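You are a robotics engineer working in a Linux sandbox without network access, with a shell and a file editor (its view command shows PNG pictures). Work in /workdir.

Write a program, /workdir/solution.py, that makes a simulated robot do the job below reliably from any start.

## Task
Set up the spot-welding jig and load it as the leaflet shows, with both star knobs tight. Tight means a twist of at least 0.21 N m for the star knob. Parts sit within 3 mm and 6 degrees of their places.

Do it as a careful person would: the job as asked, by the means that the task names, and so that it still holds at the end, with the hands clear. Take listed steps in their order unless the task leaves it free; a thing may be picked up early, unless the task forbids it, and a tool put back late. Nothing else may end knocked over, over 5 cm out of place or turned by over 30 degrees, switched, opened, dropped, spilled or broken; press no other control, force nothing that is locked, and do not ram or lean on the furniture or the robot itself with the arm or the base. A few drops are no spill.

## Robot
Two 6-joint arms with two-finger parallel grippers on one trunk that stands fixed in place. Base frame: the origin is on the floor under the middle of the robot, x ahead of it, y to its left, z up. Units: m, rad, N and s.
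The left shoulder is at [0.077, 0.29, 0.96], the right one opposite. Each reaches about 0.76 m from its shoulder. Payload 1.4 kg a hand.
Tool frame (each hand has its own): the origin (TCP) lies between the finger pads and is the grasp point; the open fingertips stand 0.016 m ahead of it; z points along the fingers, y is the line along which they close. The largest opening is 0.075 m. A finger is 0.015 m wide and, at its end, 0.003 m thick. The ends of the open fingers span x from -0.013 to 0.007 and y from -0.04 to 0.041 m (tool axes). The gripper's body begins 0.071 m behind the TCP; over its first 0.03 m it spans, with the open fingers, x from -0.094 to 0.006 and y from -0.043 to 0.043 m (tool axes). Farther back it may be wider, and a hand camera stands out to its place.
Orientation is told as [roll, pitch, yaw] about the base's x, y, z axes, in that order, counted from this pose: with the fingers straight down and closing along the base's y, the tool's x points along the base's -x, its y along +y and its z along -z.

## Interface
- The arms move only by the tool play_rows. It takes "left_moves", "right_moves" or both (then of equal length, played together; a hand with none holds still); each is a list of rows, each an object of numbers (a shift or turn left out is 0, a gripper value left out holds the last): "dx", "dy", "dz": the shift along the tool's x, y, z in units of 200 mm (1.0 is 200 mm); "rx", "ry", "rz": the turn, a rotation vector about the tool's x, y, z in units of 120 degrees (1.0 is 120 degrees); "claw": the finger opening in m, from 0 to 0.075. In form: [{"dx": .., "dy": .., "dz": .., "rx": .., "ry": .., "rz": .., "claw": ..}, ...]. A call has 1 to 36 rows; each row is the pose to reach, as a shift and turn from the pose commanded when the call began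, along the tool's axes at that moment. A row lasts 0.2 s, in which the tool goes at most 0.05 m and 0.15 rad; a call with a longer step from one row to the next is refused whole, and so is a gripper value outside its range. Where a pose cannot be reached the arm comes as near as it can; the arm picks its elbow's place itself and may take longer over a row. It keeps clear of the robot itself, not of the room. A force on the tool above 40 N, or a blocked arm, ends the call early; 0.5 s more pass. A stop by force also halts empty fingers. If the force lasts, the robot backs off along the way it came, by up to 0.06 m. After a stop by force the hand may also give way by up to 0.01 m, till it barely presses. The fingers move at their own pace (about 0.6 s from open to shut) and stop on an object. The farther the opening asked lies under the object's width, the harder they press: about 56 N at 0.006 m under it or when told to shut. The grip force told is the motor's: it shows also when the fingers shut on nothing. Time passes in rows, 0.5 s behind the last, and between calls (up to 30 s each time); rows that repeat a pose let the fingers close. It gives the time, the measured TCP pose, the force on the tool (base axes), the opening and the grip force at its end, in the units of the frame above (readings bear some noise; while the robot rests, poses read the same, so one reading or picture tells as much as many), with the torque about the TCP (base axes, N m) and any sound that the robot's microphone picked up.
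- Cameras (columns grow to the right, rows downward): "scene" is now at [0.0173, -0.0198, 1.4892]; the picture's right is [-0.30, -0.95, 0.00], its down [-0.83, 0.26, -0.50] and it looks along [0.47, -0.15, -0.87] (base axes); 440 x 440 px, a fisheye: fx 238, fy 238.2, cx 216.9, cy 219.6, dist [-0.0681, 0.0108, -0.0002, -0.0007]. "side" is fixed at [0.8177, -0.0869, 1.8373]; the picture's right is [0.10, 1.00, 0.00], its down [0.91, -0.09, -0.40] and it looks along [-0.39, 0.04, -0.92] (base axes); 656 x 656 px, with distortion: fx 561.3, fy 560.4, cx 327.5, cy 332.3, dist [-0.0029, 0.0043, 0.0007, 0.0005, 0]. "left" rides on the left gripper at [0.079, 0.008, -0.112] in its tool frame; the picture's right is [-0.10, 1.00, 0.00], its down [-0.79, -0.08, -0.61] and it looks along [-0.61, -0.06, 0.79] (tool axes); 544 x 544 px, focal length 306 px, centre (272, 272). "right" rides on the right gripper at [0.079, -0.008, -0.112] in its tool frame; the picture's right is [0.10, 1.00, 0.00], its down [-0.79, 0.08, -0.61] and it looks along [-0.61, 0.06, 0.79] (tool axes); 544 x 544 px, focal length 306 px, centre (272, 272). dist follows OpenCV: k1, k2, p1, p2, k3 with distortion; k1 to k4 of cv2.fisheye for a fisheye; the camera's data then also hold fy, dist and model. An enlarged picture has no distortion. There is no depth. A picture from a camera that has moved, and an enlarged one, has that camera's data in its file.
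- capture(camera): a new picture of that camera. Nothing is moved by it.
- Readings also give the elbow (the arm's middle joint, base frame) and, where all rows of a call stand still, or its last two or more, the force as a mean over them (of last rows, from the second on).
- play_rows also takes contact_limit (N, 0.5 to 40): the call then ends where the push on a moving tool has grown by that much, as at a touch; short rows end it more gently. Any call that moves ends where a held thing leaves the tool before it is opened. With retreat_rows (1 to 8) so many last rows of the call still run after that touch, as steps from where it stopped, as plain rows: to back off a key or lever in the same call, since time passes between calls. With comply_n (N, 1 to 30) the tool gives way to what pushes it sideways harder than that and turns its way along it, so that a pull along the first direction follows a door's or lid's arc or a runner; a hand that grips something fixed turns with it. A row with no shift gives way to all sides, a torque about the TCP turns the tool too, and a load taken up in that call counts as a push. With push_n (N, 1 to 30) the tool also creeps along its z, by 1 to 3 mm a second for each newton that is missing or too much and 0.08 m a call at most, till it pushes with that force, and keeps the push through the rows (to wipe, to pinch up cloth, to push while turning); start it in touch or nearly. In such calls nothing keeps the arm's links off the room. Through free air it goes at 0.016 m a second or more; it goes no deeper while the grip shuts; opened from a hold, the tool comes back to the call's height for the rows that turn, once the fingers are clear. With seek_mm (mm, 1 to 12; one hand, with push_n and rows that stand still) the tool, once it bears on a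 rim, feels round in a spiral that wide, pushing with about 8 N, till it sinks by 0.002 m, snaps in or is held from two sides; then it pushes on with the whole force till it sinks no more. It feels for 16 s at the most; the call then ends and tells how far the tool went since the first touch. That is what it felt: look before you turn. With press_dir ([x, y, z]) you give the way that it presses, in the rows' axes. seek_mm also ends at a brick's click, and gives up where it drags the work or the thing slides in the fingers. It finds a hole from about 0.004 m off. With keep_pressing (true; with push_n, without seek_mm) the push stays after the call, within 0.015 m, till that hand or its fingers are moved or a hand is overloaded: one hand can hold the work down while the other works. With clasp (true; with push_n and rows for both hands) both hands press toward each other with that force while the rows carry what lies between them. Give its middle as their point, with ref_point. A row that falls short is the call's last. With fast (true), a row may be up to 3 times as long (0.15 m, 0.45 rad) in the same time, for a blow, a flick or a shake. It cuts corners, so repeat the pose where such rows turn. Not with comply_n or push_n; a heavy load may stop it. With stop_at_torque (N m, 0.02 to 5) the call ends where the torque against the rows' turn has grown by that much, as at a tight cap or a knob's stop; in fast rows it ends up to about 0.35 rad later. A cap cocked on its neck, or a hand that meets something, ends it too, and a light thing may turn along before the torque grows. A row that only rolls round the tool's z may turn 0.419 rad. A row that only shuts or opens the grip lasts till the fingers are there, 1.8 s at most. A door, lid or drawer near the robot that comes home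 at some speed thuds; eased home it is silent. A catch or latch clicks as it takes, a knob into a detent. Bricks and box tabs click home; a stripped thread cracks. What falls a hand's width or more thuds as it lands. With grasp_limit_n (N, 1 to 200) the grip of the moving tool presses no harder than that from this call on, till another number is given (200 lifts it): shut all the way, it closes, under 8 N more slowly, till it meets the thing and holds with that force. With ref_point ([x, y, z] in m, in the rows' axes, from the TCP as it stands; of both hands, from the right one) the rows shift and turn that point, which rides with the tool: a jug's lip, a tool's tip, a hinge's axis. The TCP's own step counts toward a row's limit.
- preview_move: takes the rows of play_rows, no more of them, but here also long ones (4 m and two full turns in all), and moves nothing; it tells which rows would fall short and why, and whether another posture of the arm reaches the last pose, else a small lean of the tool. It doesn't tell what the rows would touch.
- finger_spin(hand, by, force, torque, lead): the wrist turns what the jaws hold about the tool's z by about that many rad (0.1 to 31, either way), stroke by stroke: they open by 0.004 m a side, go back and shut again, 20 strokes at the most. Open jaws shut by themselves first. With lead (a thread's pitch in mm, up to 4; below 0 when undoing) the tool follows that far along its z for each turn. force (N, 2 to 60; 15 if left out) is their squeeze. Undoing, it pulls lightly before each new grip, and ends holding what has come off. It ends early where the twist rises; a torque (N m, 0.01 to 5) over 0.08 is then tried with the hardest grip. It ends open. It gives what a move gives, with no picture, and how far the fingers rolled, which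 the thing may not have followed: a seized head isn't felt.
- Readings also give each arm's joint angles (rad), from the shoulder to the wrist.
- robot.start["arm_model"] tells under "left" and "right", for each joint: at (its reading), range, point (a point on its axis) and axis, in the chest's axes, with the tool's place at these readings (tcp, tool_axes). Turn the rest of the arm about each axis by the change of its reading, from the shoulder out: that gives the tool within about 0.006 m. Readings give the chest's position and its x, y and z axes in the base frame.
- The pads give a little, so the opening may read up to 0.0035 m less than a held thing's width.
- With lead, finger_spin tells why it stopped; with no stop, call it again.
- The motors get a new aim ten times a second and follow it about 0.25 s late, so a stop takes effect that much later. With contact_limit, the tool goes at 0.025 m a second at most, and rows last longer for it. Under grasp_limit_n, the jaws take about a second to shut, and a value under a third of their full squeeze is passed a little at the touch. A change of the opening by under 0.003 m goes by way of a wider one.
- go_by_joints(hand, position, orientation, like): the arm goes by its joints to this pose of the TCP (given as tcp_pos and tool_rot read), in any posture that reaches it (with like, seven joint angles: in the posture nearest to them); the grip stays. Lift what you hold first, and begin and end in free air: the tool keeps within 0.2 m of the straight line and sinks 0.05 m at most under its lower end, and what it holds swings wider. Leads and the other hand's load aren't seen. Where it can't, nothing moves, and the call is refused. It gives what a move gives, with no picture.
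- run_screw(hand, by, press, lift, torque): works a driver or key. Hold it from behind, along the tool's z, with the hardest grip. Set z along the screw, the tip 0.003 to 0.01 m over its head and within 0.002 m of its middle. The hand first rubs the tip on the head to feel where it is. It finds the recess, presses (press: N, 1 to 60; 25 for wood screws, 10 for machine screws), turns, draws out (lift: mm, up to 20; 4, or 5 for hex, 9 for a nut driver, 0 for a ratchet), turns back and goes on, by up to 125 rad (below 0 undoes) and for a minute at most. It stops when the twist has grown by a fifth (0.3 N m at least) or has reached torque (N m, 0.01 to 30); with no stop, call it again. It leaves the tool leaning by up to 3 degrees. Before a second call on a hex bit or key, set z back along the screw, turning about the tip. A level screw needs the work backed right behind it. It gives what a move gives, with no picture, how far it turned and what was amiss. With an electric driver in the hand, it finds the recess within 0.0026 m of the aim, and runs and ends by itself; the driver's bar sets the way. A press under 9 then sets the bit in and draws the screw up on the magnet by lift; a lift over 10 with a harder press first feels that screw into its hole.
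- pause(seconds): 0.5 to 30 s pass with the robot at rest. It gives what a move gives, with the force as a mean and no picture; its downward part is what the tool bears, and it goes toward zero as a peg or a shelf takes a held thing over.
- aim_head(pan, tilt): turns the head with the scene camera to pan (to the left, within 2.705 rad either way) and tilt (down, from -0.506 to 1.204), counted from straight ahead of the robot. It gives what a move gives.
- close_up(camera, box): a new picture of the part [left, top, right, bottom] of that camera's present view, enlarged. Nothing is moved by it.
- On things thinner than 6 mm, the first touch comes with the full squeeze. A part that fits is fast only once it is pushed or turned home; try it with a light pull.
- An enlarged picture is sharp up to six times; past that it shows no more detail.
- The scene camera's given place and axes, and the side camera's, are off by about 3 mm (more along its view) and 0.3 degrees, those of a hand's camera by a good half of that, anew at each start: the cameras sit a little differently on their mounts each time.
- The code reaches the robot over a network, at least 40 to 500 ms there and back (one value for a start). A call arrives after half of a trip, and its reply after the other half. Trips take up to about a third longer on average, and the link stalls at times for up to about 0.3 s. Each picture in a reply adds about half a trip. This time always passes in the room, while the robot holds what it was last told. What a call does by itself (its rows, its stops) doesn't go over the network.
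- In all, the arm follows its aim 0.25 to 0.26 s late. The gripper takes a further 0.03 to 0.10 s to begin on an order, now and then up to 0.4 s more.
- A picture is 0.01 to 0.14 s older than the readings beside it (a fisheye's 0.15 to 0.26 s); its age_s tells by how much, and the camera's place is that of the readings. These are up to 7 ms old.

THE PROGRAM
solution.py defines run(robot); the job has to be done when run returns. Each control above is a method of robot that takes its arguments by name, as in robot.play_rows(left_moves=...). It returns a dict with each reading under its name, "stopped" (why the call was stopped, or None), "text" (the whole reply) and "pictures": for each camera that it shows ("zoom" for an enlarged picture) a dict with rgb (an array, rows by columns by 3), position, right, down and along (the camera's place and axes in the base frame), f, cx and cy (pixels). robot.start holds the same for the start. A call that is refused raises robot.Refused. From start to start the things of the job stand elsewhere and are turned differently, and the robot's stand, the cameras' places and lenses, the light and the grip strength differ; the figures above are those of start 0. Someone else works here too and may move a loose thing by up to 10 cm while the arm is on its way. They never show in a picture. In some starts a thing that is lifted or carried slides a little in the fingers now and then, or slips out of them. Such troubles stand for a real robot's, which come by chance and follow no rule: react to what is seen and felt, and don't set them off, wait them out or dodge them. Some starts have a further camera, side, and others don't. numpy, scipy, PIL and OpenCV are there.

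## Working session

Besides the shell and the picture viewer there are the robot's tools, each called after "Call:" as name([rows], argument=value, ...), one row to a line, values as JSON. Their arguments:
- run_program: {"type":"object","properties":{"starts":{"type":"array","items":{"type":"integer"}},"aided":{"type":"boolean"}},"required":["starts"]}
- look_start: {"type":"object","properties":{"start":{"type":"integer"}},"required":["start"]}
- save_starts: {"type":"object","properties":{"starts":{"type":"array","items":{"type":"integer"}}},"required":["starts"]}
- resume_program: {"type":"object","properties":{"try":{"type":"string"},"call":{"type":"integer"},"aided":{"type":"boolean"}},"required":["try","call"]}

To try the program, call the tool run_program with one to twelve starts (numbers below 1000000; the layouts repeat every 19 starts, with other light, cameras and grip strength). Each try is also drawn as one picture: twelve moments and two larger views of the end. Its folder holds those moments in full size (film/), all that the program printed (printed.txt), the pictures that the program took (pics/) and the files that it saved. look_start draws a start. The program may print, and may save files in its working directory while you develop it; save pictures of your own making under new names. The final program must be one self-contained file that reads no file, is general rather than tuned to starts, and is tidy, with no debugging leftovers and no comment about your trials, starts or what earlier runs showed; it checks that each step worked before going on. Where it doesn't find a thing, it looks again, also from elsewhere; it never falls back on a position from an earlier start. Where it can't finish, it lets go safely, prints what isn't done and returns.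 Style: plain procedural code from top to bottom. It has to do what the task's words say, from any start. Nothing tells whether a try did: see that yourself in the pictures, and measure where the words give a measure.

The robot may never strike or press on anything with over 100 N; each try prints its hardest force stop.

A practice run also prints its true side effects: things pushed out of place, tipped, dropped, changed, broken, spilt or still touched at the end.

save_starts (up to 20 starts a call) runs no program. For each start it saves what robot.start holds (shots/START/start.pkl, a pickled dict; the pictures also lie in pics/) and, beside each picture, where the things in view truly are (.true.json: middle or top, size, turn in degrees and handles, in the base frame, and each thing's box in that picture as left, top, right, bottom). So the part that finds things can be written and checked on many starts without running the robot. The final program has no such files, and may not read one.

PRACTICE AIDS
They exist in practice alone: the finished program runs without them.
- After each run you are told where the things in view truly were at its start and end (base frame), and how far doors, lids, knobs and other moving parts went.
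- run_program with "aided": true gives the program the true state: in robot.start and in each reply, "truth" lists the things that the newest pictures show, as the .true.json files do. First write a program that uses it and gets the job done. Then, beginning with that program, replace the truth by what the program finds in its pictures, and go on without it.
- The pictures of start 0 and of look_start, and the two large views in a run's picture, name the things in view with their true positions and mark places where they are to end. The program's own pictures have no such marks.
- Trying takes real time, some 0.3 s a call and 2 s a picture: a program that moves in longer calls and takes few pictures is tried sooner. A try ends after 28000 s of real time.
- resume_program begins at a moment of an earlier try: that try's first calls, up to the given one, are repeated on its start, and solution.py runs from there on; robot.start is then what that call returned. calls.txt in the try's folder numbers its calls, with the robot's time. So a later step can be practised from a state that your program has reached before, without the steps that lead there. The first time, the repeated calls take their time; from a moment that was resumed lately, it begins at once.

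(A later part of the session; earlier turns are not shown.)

Call:
run_program(starts=[1012,1013,1014,1015,1016,1017,1018,1019,1020,1021], aided=false)

```text
start 1012: the program ran to its end; ended at 1139 s after 500 calls; force stops 0; side effects: none; picture: runs/028_start1012/film.png
truly, at the start (base frame, m): locating post middle [0.319, 0.23, 0.768], turned 103.0 degrees; locating post middle [0.559, 0.191, 0.768], turned 116.0 degrees; locating post middle [0.563, 0.063, 0.768], turned -156.0 degrees; locating post middle [0.629, 0.439, 0.768], turned 29.0 degrees; rest post middle [0.499, 0.506, 0.761], turned 160.0 degrees; rest post middle [0.349, 0.51, 0.761], turned -150.0 degrees; backing post middle [0.293, 0.375, 0.761], turned -89.0 degrees; backing post middle [0.473, 0.303, 0.753], turned 0.0 degrees; ribbed panel middle [0.387, -0.231, 0.75], turned 104.0 degrees; steel channel middle [0.581, -0.191, 0.751], turned -71.0 degrees; clamp strap middle [0.631, 0.155, 0.746], turned -77.0 degrees; steel channel middle [0.638, -0.325, 0.751], turned 151.0 degrees; clamp strap middle [0.329, 0.12, 0.746], turned -99.0 degrees; star knob middle [0.279, 0.314, 0.749], turned 12.0 degrees; star knob middle [0.439, 0.503, 0.749], turned 59.0 degrees; blue post holder middle [0.44, 0.375, 0.749], turned -90.0 degrees
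truly, at the end (base frame, m): locating post middle [0.41, 0.15, 0.772], turned -3.0 degrees; locating post middle [0.41, 0.05, 0.772], turned 115.0 degrees; locating post middle [0.51, 0.15, 0.772], turned -126.0 degrees; locating post middle [0.51, 0.05, 0.772], turned -46.0 degrees; rest post middle [0.46, 0.0, 0.765], turned 56.0 degrees; rest post middle [0.46, 0.2, 0.765], turned -2.0 degrees; ribbed panel middle [0.46, 0.1, 0.796], turned 90.0 degrees; steel channel middle [0.46, 0.049, 0.799], turned -90.0 degrees; clamp strap middle [0.663, 0.195, 0.746], turned -93.0 degrees; steel channel middle [0.46, 0.15, 0.799], turned 90.0 degrees; clamp strap middle [0.46, 0.233, 0.794], turned 90.0 degrees; star knob middle [0.279, 0.314, 0.749], turned 12.0 degrees; star knob middle [0.439, 0.503, 0.749], turned 59.0 degrees
Not done: strap, knob

start 1013: the program ran to its end; ended at 1795 s after 752 calls; force stops 0; side effects: none; picture: runs/028_start1013/film.png
truly, at the start (base frame, m): locating post middle [0.403, 0.242, 0.768], turned 70.0 degrees; locating post middle [0.4, 0.562, 0.768], turned -78.0 degrees; locating post middle [0.366, 0.189, 0.768], turned -55.0 degrees; locating post middle [0.654, 0.576, 0.768], turned -94.0 degrees; rest post middle [0.655, 0.423, 0.761], turned 37.0 degrees; rest post middle [0.657, 0.3, 0.761], turned 17.0 degrees; backing post middle [0.339, 0.307, 0.761], turned 60.0 degrees; backing post middle [0.373, 0.608, 0.761], turned -179.0 degrees; ribbed panel middle [0.396, -0.187, 0.75], turned -89.0 degrees; steel channel middle [0.635, -0.119, 0.751], turned -116.0 degrees; clamp strap middle [0.366, 0.058, 0.746], turned 7.0 degrees; steel channel middle [0.562, -0.241, 0.751], turned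 39.0 degrees; clamp strap middle [0.352, 0.125, 0.746], turned -15.0 degrees; star knob middle [0.593, 0.538, 0.749], turned 177.0 degrees; star knob middle [0.339, 0.469, 0.749], turned -126.0 degrees; blue post holder middle [0.49, 0.425, 0.749], turned -90.0 degrees
truly, at the end (base frame, m): locating post middle [0.46, 0.1, 0.772], turned 25.0 degrees; locating post middle [0.56, 0.2, 0.772], turned 42.0 degrees; locating post middle [0.46, 0.2, 0.772], turned -71.0 degrees; locating post middle [0.56, 0.1, 0.772], turned -139.0 degrees; rest post middle [0.51, 0.25, 0.765], turned 66.0 degrees; rest post middle [0.51, 0.05, 0.765], turned 3.0 degrees; backing post middle [0.51, 0.2, 0.765], turned -1.0 degrees; backing post middle [0.51, 0.1, 0.765], turned 164.0 degrees; ribbed panel middle [0.51, 0.15, 0.796], turned -90.0 degrees; steel channel middle [0.51, 0.2, 0.798], turned 90.0 degrees; clamp strap middle [0.509, 0.017, 0.794], turned -87.0 degrees; steel channel middle [0.509, 0.1, 0.798], turned 90.0 degrees; clamp strap middle [0.51, 0.283, 0.794], turned 90.0 degrees; star knob middle [0.51, 0.014, 0.808], turned 116.0 degrees; star knob middle [0.51, 0.286, 0.808], turned 52.0 degrees
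The jig is set up and loaded, and both knobs are tight.

start 1014: the program ran to its end; ended at 1691 s after 693 calls; force stops 0; side effects: none; picture: runs/028_start1014/film.png
truly, at the start (base frame, m): locating post middle [0.372, 0.553, 0.768], turned -34.0 degrees; locating post middle [0.47, 0.656, 0.768], turned 29.0 degrees; locating post middle [0.36, 0.303, 0.768], turned 155.0 degrees; locating post middle [0.535, 0.613, 0.768], turned 110.0 degrees; rest post middle [0.496, 0.552, 0.761], turned -88.0 degrees; rest post middle [0.49, 0.401, 0.752], turned -2.0 degrees; backing post middle [0.298, 0.582, 0.761], turned 62.0 degrees; backing post middle [0.308, 0.279, 0.761], turned 168.0 degrees; ribbed panel middle [0.401, -0.128, 0.75], turned -90.0 degrees; steel channel middle [0.601, 0.119, 0.751], turned 23.0 degrees; clamp strap middle [0.299, 0.169, 0.746], turned -165.0 degrees; steel channel middle [0.652, -0.115, 0.751], turned -177.0 degrees; clamp strap middle [0.591, -0.001, 0.746], turned 11.0 degrees; star knob middle [0.623, 0.305, 0.749], turned 63.0 degrees; star knob middle [0.277, 0.469, 0.749], turned -89.0 degrees; blue post holder middle [0.44, 0.476, 0.749], turned -90.0 degrees
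truly, at the end (base frame, m): locating post middle [0.41, 0.15, 0.772], turned -93.0 degrees; locating post middle [0.51, 0.25, 0.772], turned 30.0 degrees; locating post middle [0.41, 0.25, 0.772], turned 124.0 degrees; locating post middle [0.51, 0.15, 0.772], turned 50.0 degrees; rest post middle [0.46, 0.3, 0.765], turned -102.0 degrees; rest post middle [0.46, 0.1, 0.765], turned -93.0 degrees; backing post middle [0.46, 0.15, 0.765], turned 17.0 degrees; backing post middle [0.46, 0.25, 0.765], turned 78.0 degrees; ribbed panel middle [0.46, 0.199, 0.796], turned -90.0 degrees; steel channel middle [0.46, 0.15, 0.798], turned 90.0 degrees; clamp strap middle [0.46, 0.333, 0.794], turned 90.0 degrees; steel channel middle [0.46, 0.25, 0.798], turned 89.0 degrees; clamp strap middle [0.46, 0.067, 0.794], turned -90.0 degrees; star knob middle [0.46, 0.064, 0.808], turned 57.0 degrees; star knob middle [0.46, 0.336, 0.808], turned 144.0 degrees; blue post holder middle [0.44, 0.476, 0.749], turned -90.0 degrees
The jig is set up and loaded, and both knobs are tight.

start 1015: the program ran to its end; ended at 1644 s after 673 calls; force stops 0; side effects: none; picture: runs/028_start1015/film.png
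truly, at the start (base frame, m): locating post middle [0.346, 0.306, 0.768], turned -71.0 degrees; locating post middle [0.614, 0.115, 0.768], turned 125.0 degrees; locating post middle [0.566, 0.436, 0.768], turned -54.0 degrees; locating post middle [0.629, 0.316, 0.768], turned 134.0 degrees; rest post middle [0.578, 0.286, 0.761], turned -179.0 degrees; rest post middle [0.679, 0.429, 0.761], turned -114.0 degrees; backing post middle [0.331, 0.198, 0.761], turned -163.0 degrees; backing post middle [0.396, 0.503, 0.761], turned 23.0 degrees; ribbed panel middle [0.346, -0.239, 0.75], turned -81.0 degrees; steel channel middle [0.568, -0.158, 0.751], turned 76.0 degrees; clamp strap middle [0.31, 0.118, 0.746], turned 174.0 degrees; steel channel middle [0.512, -0.295, 0.751], turned 60.0 degrees; clamp strap middle [0.321, 0.032, 0.746], turned 88.0 degrees; star knob middle [0.279, 0.38, 0.749], turned -96.0 degrees; star knob middle [0.315, 0.476, 0.749], turned 71.0 degrees; blue post holder middle [0.44, 0.375, 0.749], turned -90.0 degrees
truly, at the end (base frame, m): locating post middle [0.41, 0.15, 0.772], turned -56.0 degrees; locating post middle [0.51, 0.15, 0.772], turned 110.0 degrees; locating post middle [0.41, 0.05, 0.772], turned -85.0 degrees; locating post middle [0.51, 0.05, 0.772], turned 119.0 degrees; rest post middle [0.46, 0.2, 0.765], turned 121.0 degrees; rest post middle [0.46, 0.0, 0.765], turned -159.0 degrees; backing post middle [0.46, 0.15, 0.765], turned -28.0 degrees; backing post middle [0.46, 0.05, 0.765], turned 128.0 degrees; ribbed panel middle [0.46, 0.1, 0.796], turned -90.0 degrees; steel channel middle [0.459, 0.15, 0.798], turned 90.0 degrees; clamp strap middle [0.459, -0.033, 0.794], turned -87.0 degrees; steel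 channel middle [0.46, 0.05, 0.798], turned 90.0 degrees; clamp strap middle [0.459, 0.233, 0.794], turned 89.0 degrees; star knob middle [0.46, 0.236, 0.808], turned -93.0 degrees; star knob middle [0.46, -0.036, 0.808], turned -80.0 degrees
The jig is set up and loaded, and both knobs are tight.

start 1016: the program ran to its end; ended at 1664 s after 707 calls; force stops 0; side effects: none; picture: runs/028_start1016/film.png
truly, at the start (base frame, m): locating post middle [0.3, 0.347, 0.768], turned -101.0 degrees; locating post middle [0.62, 0.131, 0.768], turned 54.0 degrees; locating post middle [0.655, 0.302, 0.768], turned 10.0 degrees; locating post middle [0.325, 0.583, 0.768], turned -150.0 degrees; rest post middle [0.563, 0.482, 0.761], turned -53.0 degrees; rest post middle [0.551, 0.539, 0.761], turned -64.0 degrees; backing post middle [0.265, 0.234, 0.761], turned 5.0 degrees; backing post middle [0.368, 0.509, 0.761], turned 3.0 degrees; ribbed panel middle [0.368, -0.31, 0.75], turned -103.0 degrees; steel channel middle [0.575, -0.077, 0.751], turned -27.0 degrees; clamp strap middle [0.334, 0.251, 0.746], turned -96.0 degrees; steel channel middle [0.599, -0.223, 0.751], turned 143.0 degrees; clamp strap middle [0.309, 0.061, 0.746], turned -67.0 degrees; star knob middle [0.612, 0.234, 0.749], turned 38.0 degrees; star knob middle [0.579, 0.302, 0.749], turned 4.0 degrees; blue post holder middle [0.44, 0.375, 0.749], turned -90.0 degrees
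truly, at the end (base frame, m): locating post middle [0.41, 0.15, 0.772], turned -11.0 degrees; locating post middle [0.51, 0.05, 0.772], turned 24.0 degrees; locating post middle [0.51, 0.15, 0.772], turned 26.0 degrees; locating post middle [0.41, 0.05, 0.772], turned 151.0 degrees; rest post middle [0.46, 0.2, 0.765], turned -158.0 degrees; rest post middle [0.46, 0.0, 0.765], turned -108.0 degrees; backing post middle [0.46, 0.05, 0.765], turned 166.0 degrees; backing post middle [0.46, 0.15, 0.765], turned -27.0 degrees; ribbed panel middle [0.46, 0.1, 0.796], turned -90.0 degrees; steel channel middle [0.46, 0.15, 0.798], turned -90.0 degrees; clamp strap middle [0.459, -0.033, 0.794], turned -87.0 degrees; steel channel middle [0.46, 0.05, 0.798], turned 90.0 degrees; clamp strap middle [0.46, 0.233, 0.794], turned 90.0 degrees; star knob middle [0.46, -0.036, 0.808], turned 43.0 degrees; star knob middle [0.46, 0.236, 0.808], turned 22.0 degrees
The jig is set up and loaded, and both knobs are tight.

start 1017: the program ran to its end; ended at 1521 s after 669 calls; force stops 0; side effects: none; picture: runs/028_start1017/film.png
truly, at the start (base frame, m): locating post middle [0.295, 0.226, 0.768], turned -17.0 degrees; locating post middle [0.279, 0.354, 0.768], turned 164.0 degrees; locating post middle [0.294, 0.302, 0.768], turned 76.0 degrees; locating post middle [0.596, 0.264, 0.753], turned 82.0 degrees; rest post middle [0.602, 0.552, 0.761], turned 60.0 degrees; rest post middle [0.58, 0.361, 0.761], turned -61.0 degrees; backing post middle [0.594, 0.422, 0.761], turned 107.0 degrees; backing post middle [0.421, 0.59, 0.761], turned -13.0 degrees; ribbed panel middle [0.347, -0.158, 0.75], turned -80.0 degrees; steel channel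 middle [0.528, -0.049, 0.751], turned 135.0 degrees; clamp strap middle [0.284, 0.444, 0.746], turned 104.0 degrees; steel channel middle [0.597, -0.196, 0.751], turned 43.0 degrees; clamp strap middle [0.322, 0.09, 0.746], turned -97.0 degrees; star knob middle [0.487, 0.659, 0.749], turned 162.0 degrees; star knob middle [0.357, 0.601, 0.749], turned 59.0 degrees; blue post holder middle [0.44, 0.475, 0.749], turned -90.0 degrees
truly, at the end (base frame, m): locating post middle [0.41, 0.25, 0.772], turned -78.0 degrees; locating post middle [0.51, 0.25, 0.772], turned 89.0 degrees; locating post middle [0.41, 0.15, 0.772], turned 136.0 degrees; locating post middle [0.51, 0.15, 0.772], turned 146.0 degrees; rest post middle [0.46, 0.1, 0.765], turned -77.0 degrees; rest post middle [0.46, 0.3, 0.765], turned -11.0 degrees; backing post middle [0.46, 0.15, 0.765], turned 62.0 degrees; backing post middle [0.46, 0.25, 0.765], turned -40.0 degrees; ribbed panel middle [0.46, 0.2, 0.796], turned -90.0 degrees; steel channel middle [0.46, 0.249, 0.798], turned -90.0 degrees; clamp strap middle [0.46, 0.333, 0.794], turned 90.0 degrees; steel channel middle [0.46, 0.15, 0.798], turned 90.0 degrees; clamp strap middle [0.459, 0.067, 0.794], turned -87.0 degrees; star knob middle [0.46, 0.336, 0.808], turned 87.0 degrees; star knob middle [0.46, 0.064, 0.808], turned 134.0 degrees; blue post holder middle [0.44, 0.475, 0.749], turned -90.0 degrees
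The jig is set up and loaded, and both knobs are tight.

start 1018: the program ran to its end; ended at 1631 s after 680 calls; force stops 0; side effects: none; picture: runs/028_start1018/film.png
truly, at the start (base frame, m): locating post middle [0.603, 0.173, 0.768], turned 74.0 degrees; locating post middle [0.579, 0.393, 0.768], turned -1.0 degrees; locating post middle [0.395, 0.46, 0.768], turned -51.0 degrees; locating post middle [0.573, 0.106, 0.768], turned 79.0 degrees; rest post middle [0.269, 0.277, 0.761], turned 48.0 degrees; rest post middle [0.328, 0.158, 0.752], turned -3.0 degrees; backing post middle [0.433, 0.347, 0.761], turned 39.0 degrees; backing post middle [0.304, 0.352, 0.761], turned -69.0 degrees; ribbed panel middle [0.362, -0.342, 0.75], turned -104.0 degrees; steel channel middle [0.695, -0.384, 0.751], turned 170.0 degrees; clamp strap middle [0.323, 0.085, 0.746], turned -93.0 degrees; steel channel middle [0.497, -0.288, 0.751], turned -173.0 degrees; clamp strap middle [0.306, -0.065, 0.746], turned -50.0 degrees; star knob middle [0.618, 0.325, 0.749], turned -157.0 degrees; star knob middle [0.488, 0.416, 0.749], turned 97.0 degrees; blue post holder middle [0.412, 0.253, 0.749], turned -93.0 degrees
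truly, at the end (base frame, m): locating post middle [0.51, -0.05, 0.772], turned 104.0 degrees; locating post middle [0.41, -0.05, 0.772], turned -46.0 degrees; locating post middle [0.41, 0.05, 0.772], turned 69.0 degrees; locating post middle [0.51, 0.05, 0.772], turned 94.0 degrees; rest post middle [0.46, 0.1, 0.765], turned -27.0 degrees; rest post middle [0.46, -0.1, 0.765], turned 60.0 degrees; backing post middle [0.46, -0.05, 0.765], turned 39.0 degrees; backing post middle [0.46, 0.05, 0.765], turned -9.0 degrees; ribbed panel middle [0.46, 0.001, 0.796], turned -90.0 degrees; steel channel middle [0.46, 0.051, 0.798], turned -90.0 degrees; clamp strap middle [0.46, 0.133, 0.794], turned 90.0 degrees; steel channel middle [0.46, -0.05, 0.798], turned 90.0 degrees; clamp strap middle [0.46, -0.133, 0.794], turned -90.0 degrees; star knob middle [0.46, -0.136, 0.808], turned 102.0 degrees; star knob middle [0.46, 0.136, 0.808], turned -18.0 degrees
The jig is set up and loaded, and both knobs are tight.

start 1019: the program ran to its end; ended at 1487 s after 632 calls; force stops 0; side effects: none; picture: runs/028_start1019/film.png
truly, at the start (base frame, m): locating post middle [0.322, 0.665, 0.768], turned 133.0 degrees; locating post middle [0.601, 0.57, 0.768], turned 69.0 degrees; locating post middle [0.317, 0.27, 0.768], turned -131.0 degrees; locating post middle [0.706, 0.426, 0.768], turned 23.0 degrees; rest post middle [0.582, 0.368, 0.761], turned -147.0 degrees; rest post middle [0.295, 0.571, 0.761], turned -68.0 degrees; backing post middle [0.296, 0.456, 0.761], turned -178.0 degrees; backing post middle [0.326, 0.35, 0.761], turned 9.0 degrees; ribbed panel middle [0.432, -0.239, 0.75], turned -77.0 degrees; steel channel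 middle [0.502, -0.038, 0.751], turned -106.0 degrees; clamp strap middle [0.3, 0.207, 0.746], turned -26.0 degrees; steel channel middle [0.617, 0.109, 0.751], turned 36.0 degrees; clamp strap middle [0.312, 0.141, 0.746], turned -2.0 degrees; star knob middle [0.546, 0.67, 0.749], turned 5.0 degrees; star knob middle [0.45, 0.674, 0.749], turned 7.0 degrees; blue post holder middle [0.44, 0.475, 0.749], turned -90.0 degrees
truly, at the end (base frame, m): locating post middle [0.41, 0.15, 0.772], turned -107.0 degrees; locating post middle [0.51, 0.25, 0.772], turned 40.0 degrees; locating post middle [0.41, 0.25, 0.772], turned -71.0 degrees; locating post middle [0.51, 0.15, 0.772], turned 22.0 degrees; rest post middle [0.46, 0.1, 0.765], turned 33.0 degrees; rest post middle [0.46, 0.3, 0.765], turned -127.0 degrees; backing post middle [0.46, 0.15, 0.765], turned 24.0 degrees; ribbed panel middle [0.46, 0.199, 0.796], turned 90.0 degrees; steel channel middle [0.461, 0.249, 0.798], turned -90.0 degrees; clamp strap middle [0.46, 0.067, 0.794], turned -90.0 degrees; steel channel middle [0.46, 0.149, 0.798], turned 90.0 degrees; clamp strap middle [0.46, 0.333, 0.794], turned 90.0 degrees; star knob middle [0.46, 0.064, 0.808], turned -63.0 degrees; star knob middle [0.46, 0.336, 0.808], turned -63.0 degrees; blue post holder middle [0.44, 0.475, 0.749], turned -90.0 degrees
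The jig is set up and loaded, and both knobs are tight.

start 1020: the program ran to its end; ended at 1524 s after 625 calls; force stops 0; side effects: none; picture: runs/028_start1020/film.png
truly, at the start (base frame, m): locating post middle [0.317, 0.21, 0.768], turned -39.0 degrees; locating post middle [0.339, 0.653, 0.768], turned 22.0 degrees; locating post middle [0.315, 0.289, 0.768], turned -180.0 degrees; locating post middle [0.578, 0.599, 0.768], turned -72.0 degrees; rest post middle [0.283, 0.482, 0.761], turned 107.0 degrees; rest post middle [0.58, 0.472, 0.761], turned 116.0 degrees; backing post middle [0.519, 0.576, 0.761], turned -96.0 degrees; backing post middle [0.524, 0.393, 0.761], turned 69.0 degrees; ribbed panel middle [0.388, -0.245, 0.75], turned 110.0 degrees; steel channel middle [0.657, -0.002, 0.751], turned 82.0 degrees; clamp strap middle [0.326, 0.353, 0.746], turned -24.0 degrees; steel channel middle [0.619, -0.177, 0.751], turned 166.0 degrees; clamp strap middle [0.303, 0.109, 0.746], turned -17.0 degrees; star knob middle [0.502, 0.704, 0.749], turned -126.0 degrees; star knob middle [0.284, 0.617, 0.749], turned 43.0 degrees; blue post holder middle [0.44, 0.475, 0.749], turned -90.0 degrees
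truly, at the end (base frame, m): locating post middle [0.41, 0.25, 0.772], turned -129.0 degrees; locating post middle [0.51, 0.25, 0.772], turned -38.0 degrees; locating post middle [0.41, 0.15, 0.772], turned -75.0 degrees; locating post middle [0.51, 0.15, 0.772], turned -132.0 degrees; rest post middle [0.46, 0.3, 0.765], turned -58.0 degrees; rest post middle [0.46, 0.1, 0.765], turned 146.0 degrees; backing post middle [0.46, 0.15, 0.765], turned -140.0 degrees; backing post middle [0.46, 0.25, 0.765], turned 39.0 degrees; ribbed panel middle [0.46, 0.199, 0.796], turned -90.0 degrees; steel channel middle [0.46, 0.249, 0.798], turned 90.0 degrees; clamp strap middle [0.459, 0.067, 0.794], turned -87.0 degrees; steel channel middle [0.459, 0.15, 0.798], turned 90.0 degrees; clamp strap middle [0.46, 0.333, 0.794], turned 91.0 degrees; star knob middle [0.46, 0.064, 0.808], turned 117.0 degrees; star knob middle [0.46, 0.336, 0.808], turned -19.0 degrees; blue post holder middle [0.44, 0.475, 0.749], turned -90.0 degrees
The jig is set up and loaded, and both knobs are tight.

start 1021: the program ran to its end; ended at 2125 s after 876 calls; force stops 0; side effects: none; picture: runs/028_start1021/film.png
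truly, at the start (base frame, m): locating post middle [0.414, -0.197, 0.768], turned -123.0 degrees; locating post middle [0.6, 0.271, 0.768], turned 82.0 degrees; locating post middle [0.644, 0.274, 0.768], turned 102.0 degrees; locating post middle [0.487, 0.332, 0.768], turned 13.0 degrees; rest post middle [0.641, -0.08, 0.761], turned -72.0 degrees; rest post middle [0.495, 0.041, 0.761], turned -175.0 degrees; backing post middle [0.551, 0.245, 0.761], turned 53.0 degrees; backing post middle [0.64, 0.214, 0.761], turned -169.0 degrees; ribbed panel middle [0.414, -0.529, 0.75], turned -61.0 degrees; steel channel middle [0.648, -0.259, 0.751], turned -17.0 degrees; clamp strap middle [0.358, -0.017, 0.746], turned -30.0 degrees; steel channel middle [0.694, -0.522, 0.751], turned 65.0 degrees; clamp strap middle [0.355, -0.271, 0.746], turned 175.0 degrees; star knob middle [0.332, 0.109, 0.749], turned -45.0 degrees; star knob middle [0.494, 0.239, 0.749], turned 173.0 degrees; blue post holder middle [0.49, 0.125, 0.749], turned -90.0 degrees
truly, at the end (base frame, m): locating post middle [0.46, -0.2, 0.772], turned 45.0 degrees; locating post middle [0.56, -0.1, 0.772], turned 82.0 degrees; locating post middle [0.56, -0.2, 0.772], turned 100.0 degrees; locating post middle [0.46, -0.1, 0.772], turned -32.0 degrees; rest post middle [0.51, -0.25, 0.765], turned -12.0 degrees; rest post middle [0.51, -0.05, 0.765], turned 155.0 degrees; backing post middle [0.51, -0.1, 0.765], turned 67.0 degrees; backing post middle [0.51, -0.2, 0.765], turned 125.0 degrees; ribbed panel middle [0.51, -0.149, 0.796], turned -90.0 degrees; steel channel middle [0.51, -0.2, 0.798], turned -90.0 degrees; clamp strap middle [0.511, -0.017, 0.794], turned 93.0 degrees;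 steel channel middle [0.511, -0.099, 0.798], turned 90.0 degrees; clamp strap middle [0.51, -0.283, 0.794], turned -90.0 degrees; star knob middle [0.51, -0.286, 0.808], turned -97.0 degrees; star knob middle [0.51, -0.014, 0.808], turned -138.0 degrees
The jig is set up and loaded, and both knobs are tight.
```

```bash
cd /workdir; ls runs/028_start1012 runs/028_start1012/film; cat runs/028_start1012/printed.txt; ls runs/028_start1012/pics | wc -l; tail -60 runs/028_start1012/calls.txt | cut -c1-220
```

```text
runs/028_start1012:
calls.txt
film
film.png
pics
printed.txt
solution.py

runs/028_start1012/film:
00_0s.png
01_57s.png
02_88s.png
03_142s.png
04_209s.png
05_262s.png
06_375s.png
07_472s.png
08_651s.png
09_901s.png
10_1002s.png
11_1139s.png
Not done: strap, knob
360
441 1006.7 s close_up
442 1007.0 s close_up
443 1007.3 s close_up
444 1007.6 s close_up
445 1016.8 s play_rows
446 1018.1 s play_rows
447 1019.3 s pause
448 1019.5 s capture
449 1027.6 s play_rows
450 1029.0 s play_rows
451 1037.6 s close_up
452 1037.9 s close_up
453 1038.2 s close_up
454 1038.5 s close_up
455 1041.4 s close_up
456 1041.7 s close_up
457 1042.0 s close_up
458 1042.3 s close_up
459 1051.5 s play_rows
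460 1052.4 s play_rows
461 1053.7 s pause
462 1053.9 s capture
463 1061.9 s play_rows
464 1062.8 s play_rows
465 1068.2 s close_up
466 1068.4 s close_up
467 1068.7 s close_up
468 1069.0 s close_up
469 1073.0 s close_up
470 1073.2 s close_up
471 1073.5 s close_up
472 1073.8 s close_up
473 1082.6 s play_rows
474 1084.3 s play_rows
475 1085.5 s pause
476 1085.7 s capture
477 1093.7 s play_rows
478 1095.4 s play_rows
479 1101.5 s close_up
480 1101.8 s close_up
481 1102.1 s close_up
482 1102.4 s close_up
483 1106.2 s close_up
484 1106.5 s close_up
485 1106.8 s close_up
486 1107.1 s close_up
487 1116.1 s play_rows
488 1117.0 s play_rows
489 1118.2 s pause
490 1118.4 s capture
491 1126.4 s play_rows
492 1127.3 s play_rows
493 1132.9 s close_up
494 1133.2 s close_up
495 1133.5 s close_up
496 1133.8 s close_up
497 1137.7 s close_up
498 1138.0 s close_up
499 1138.2 s close_up
500 1138.6 s close_up
```

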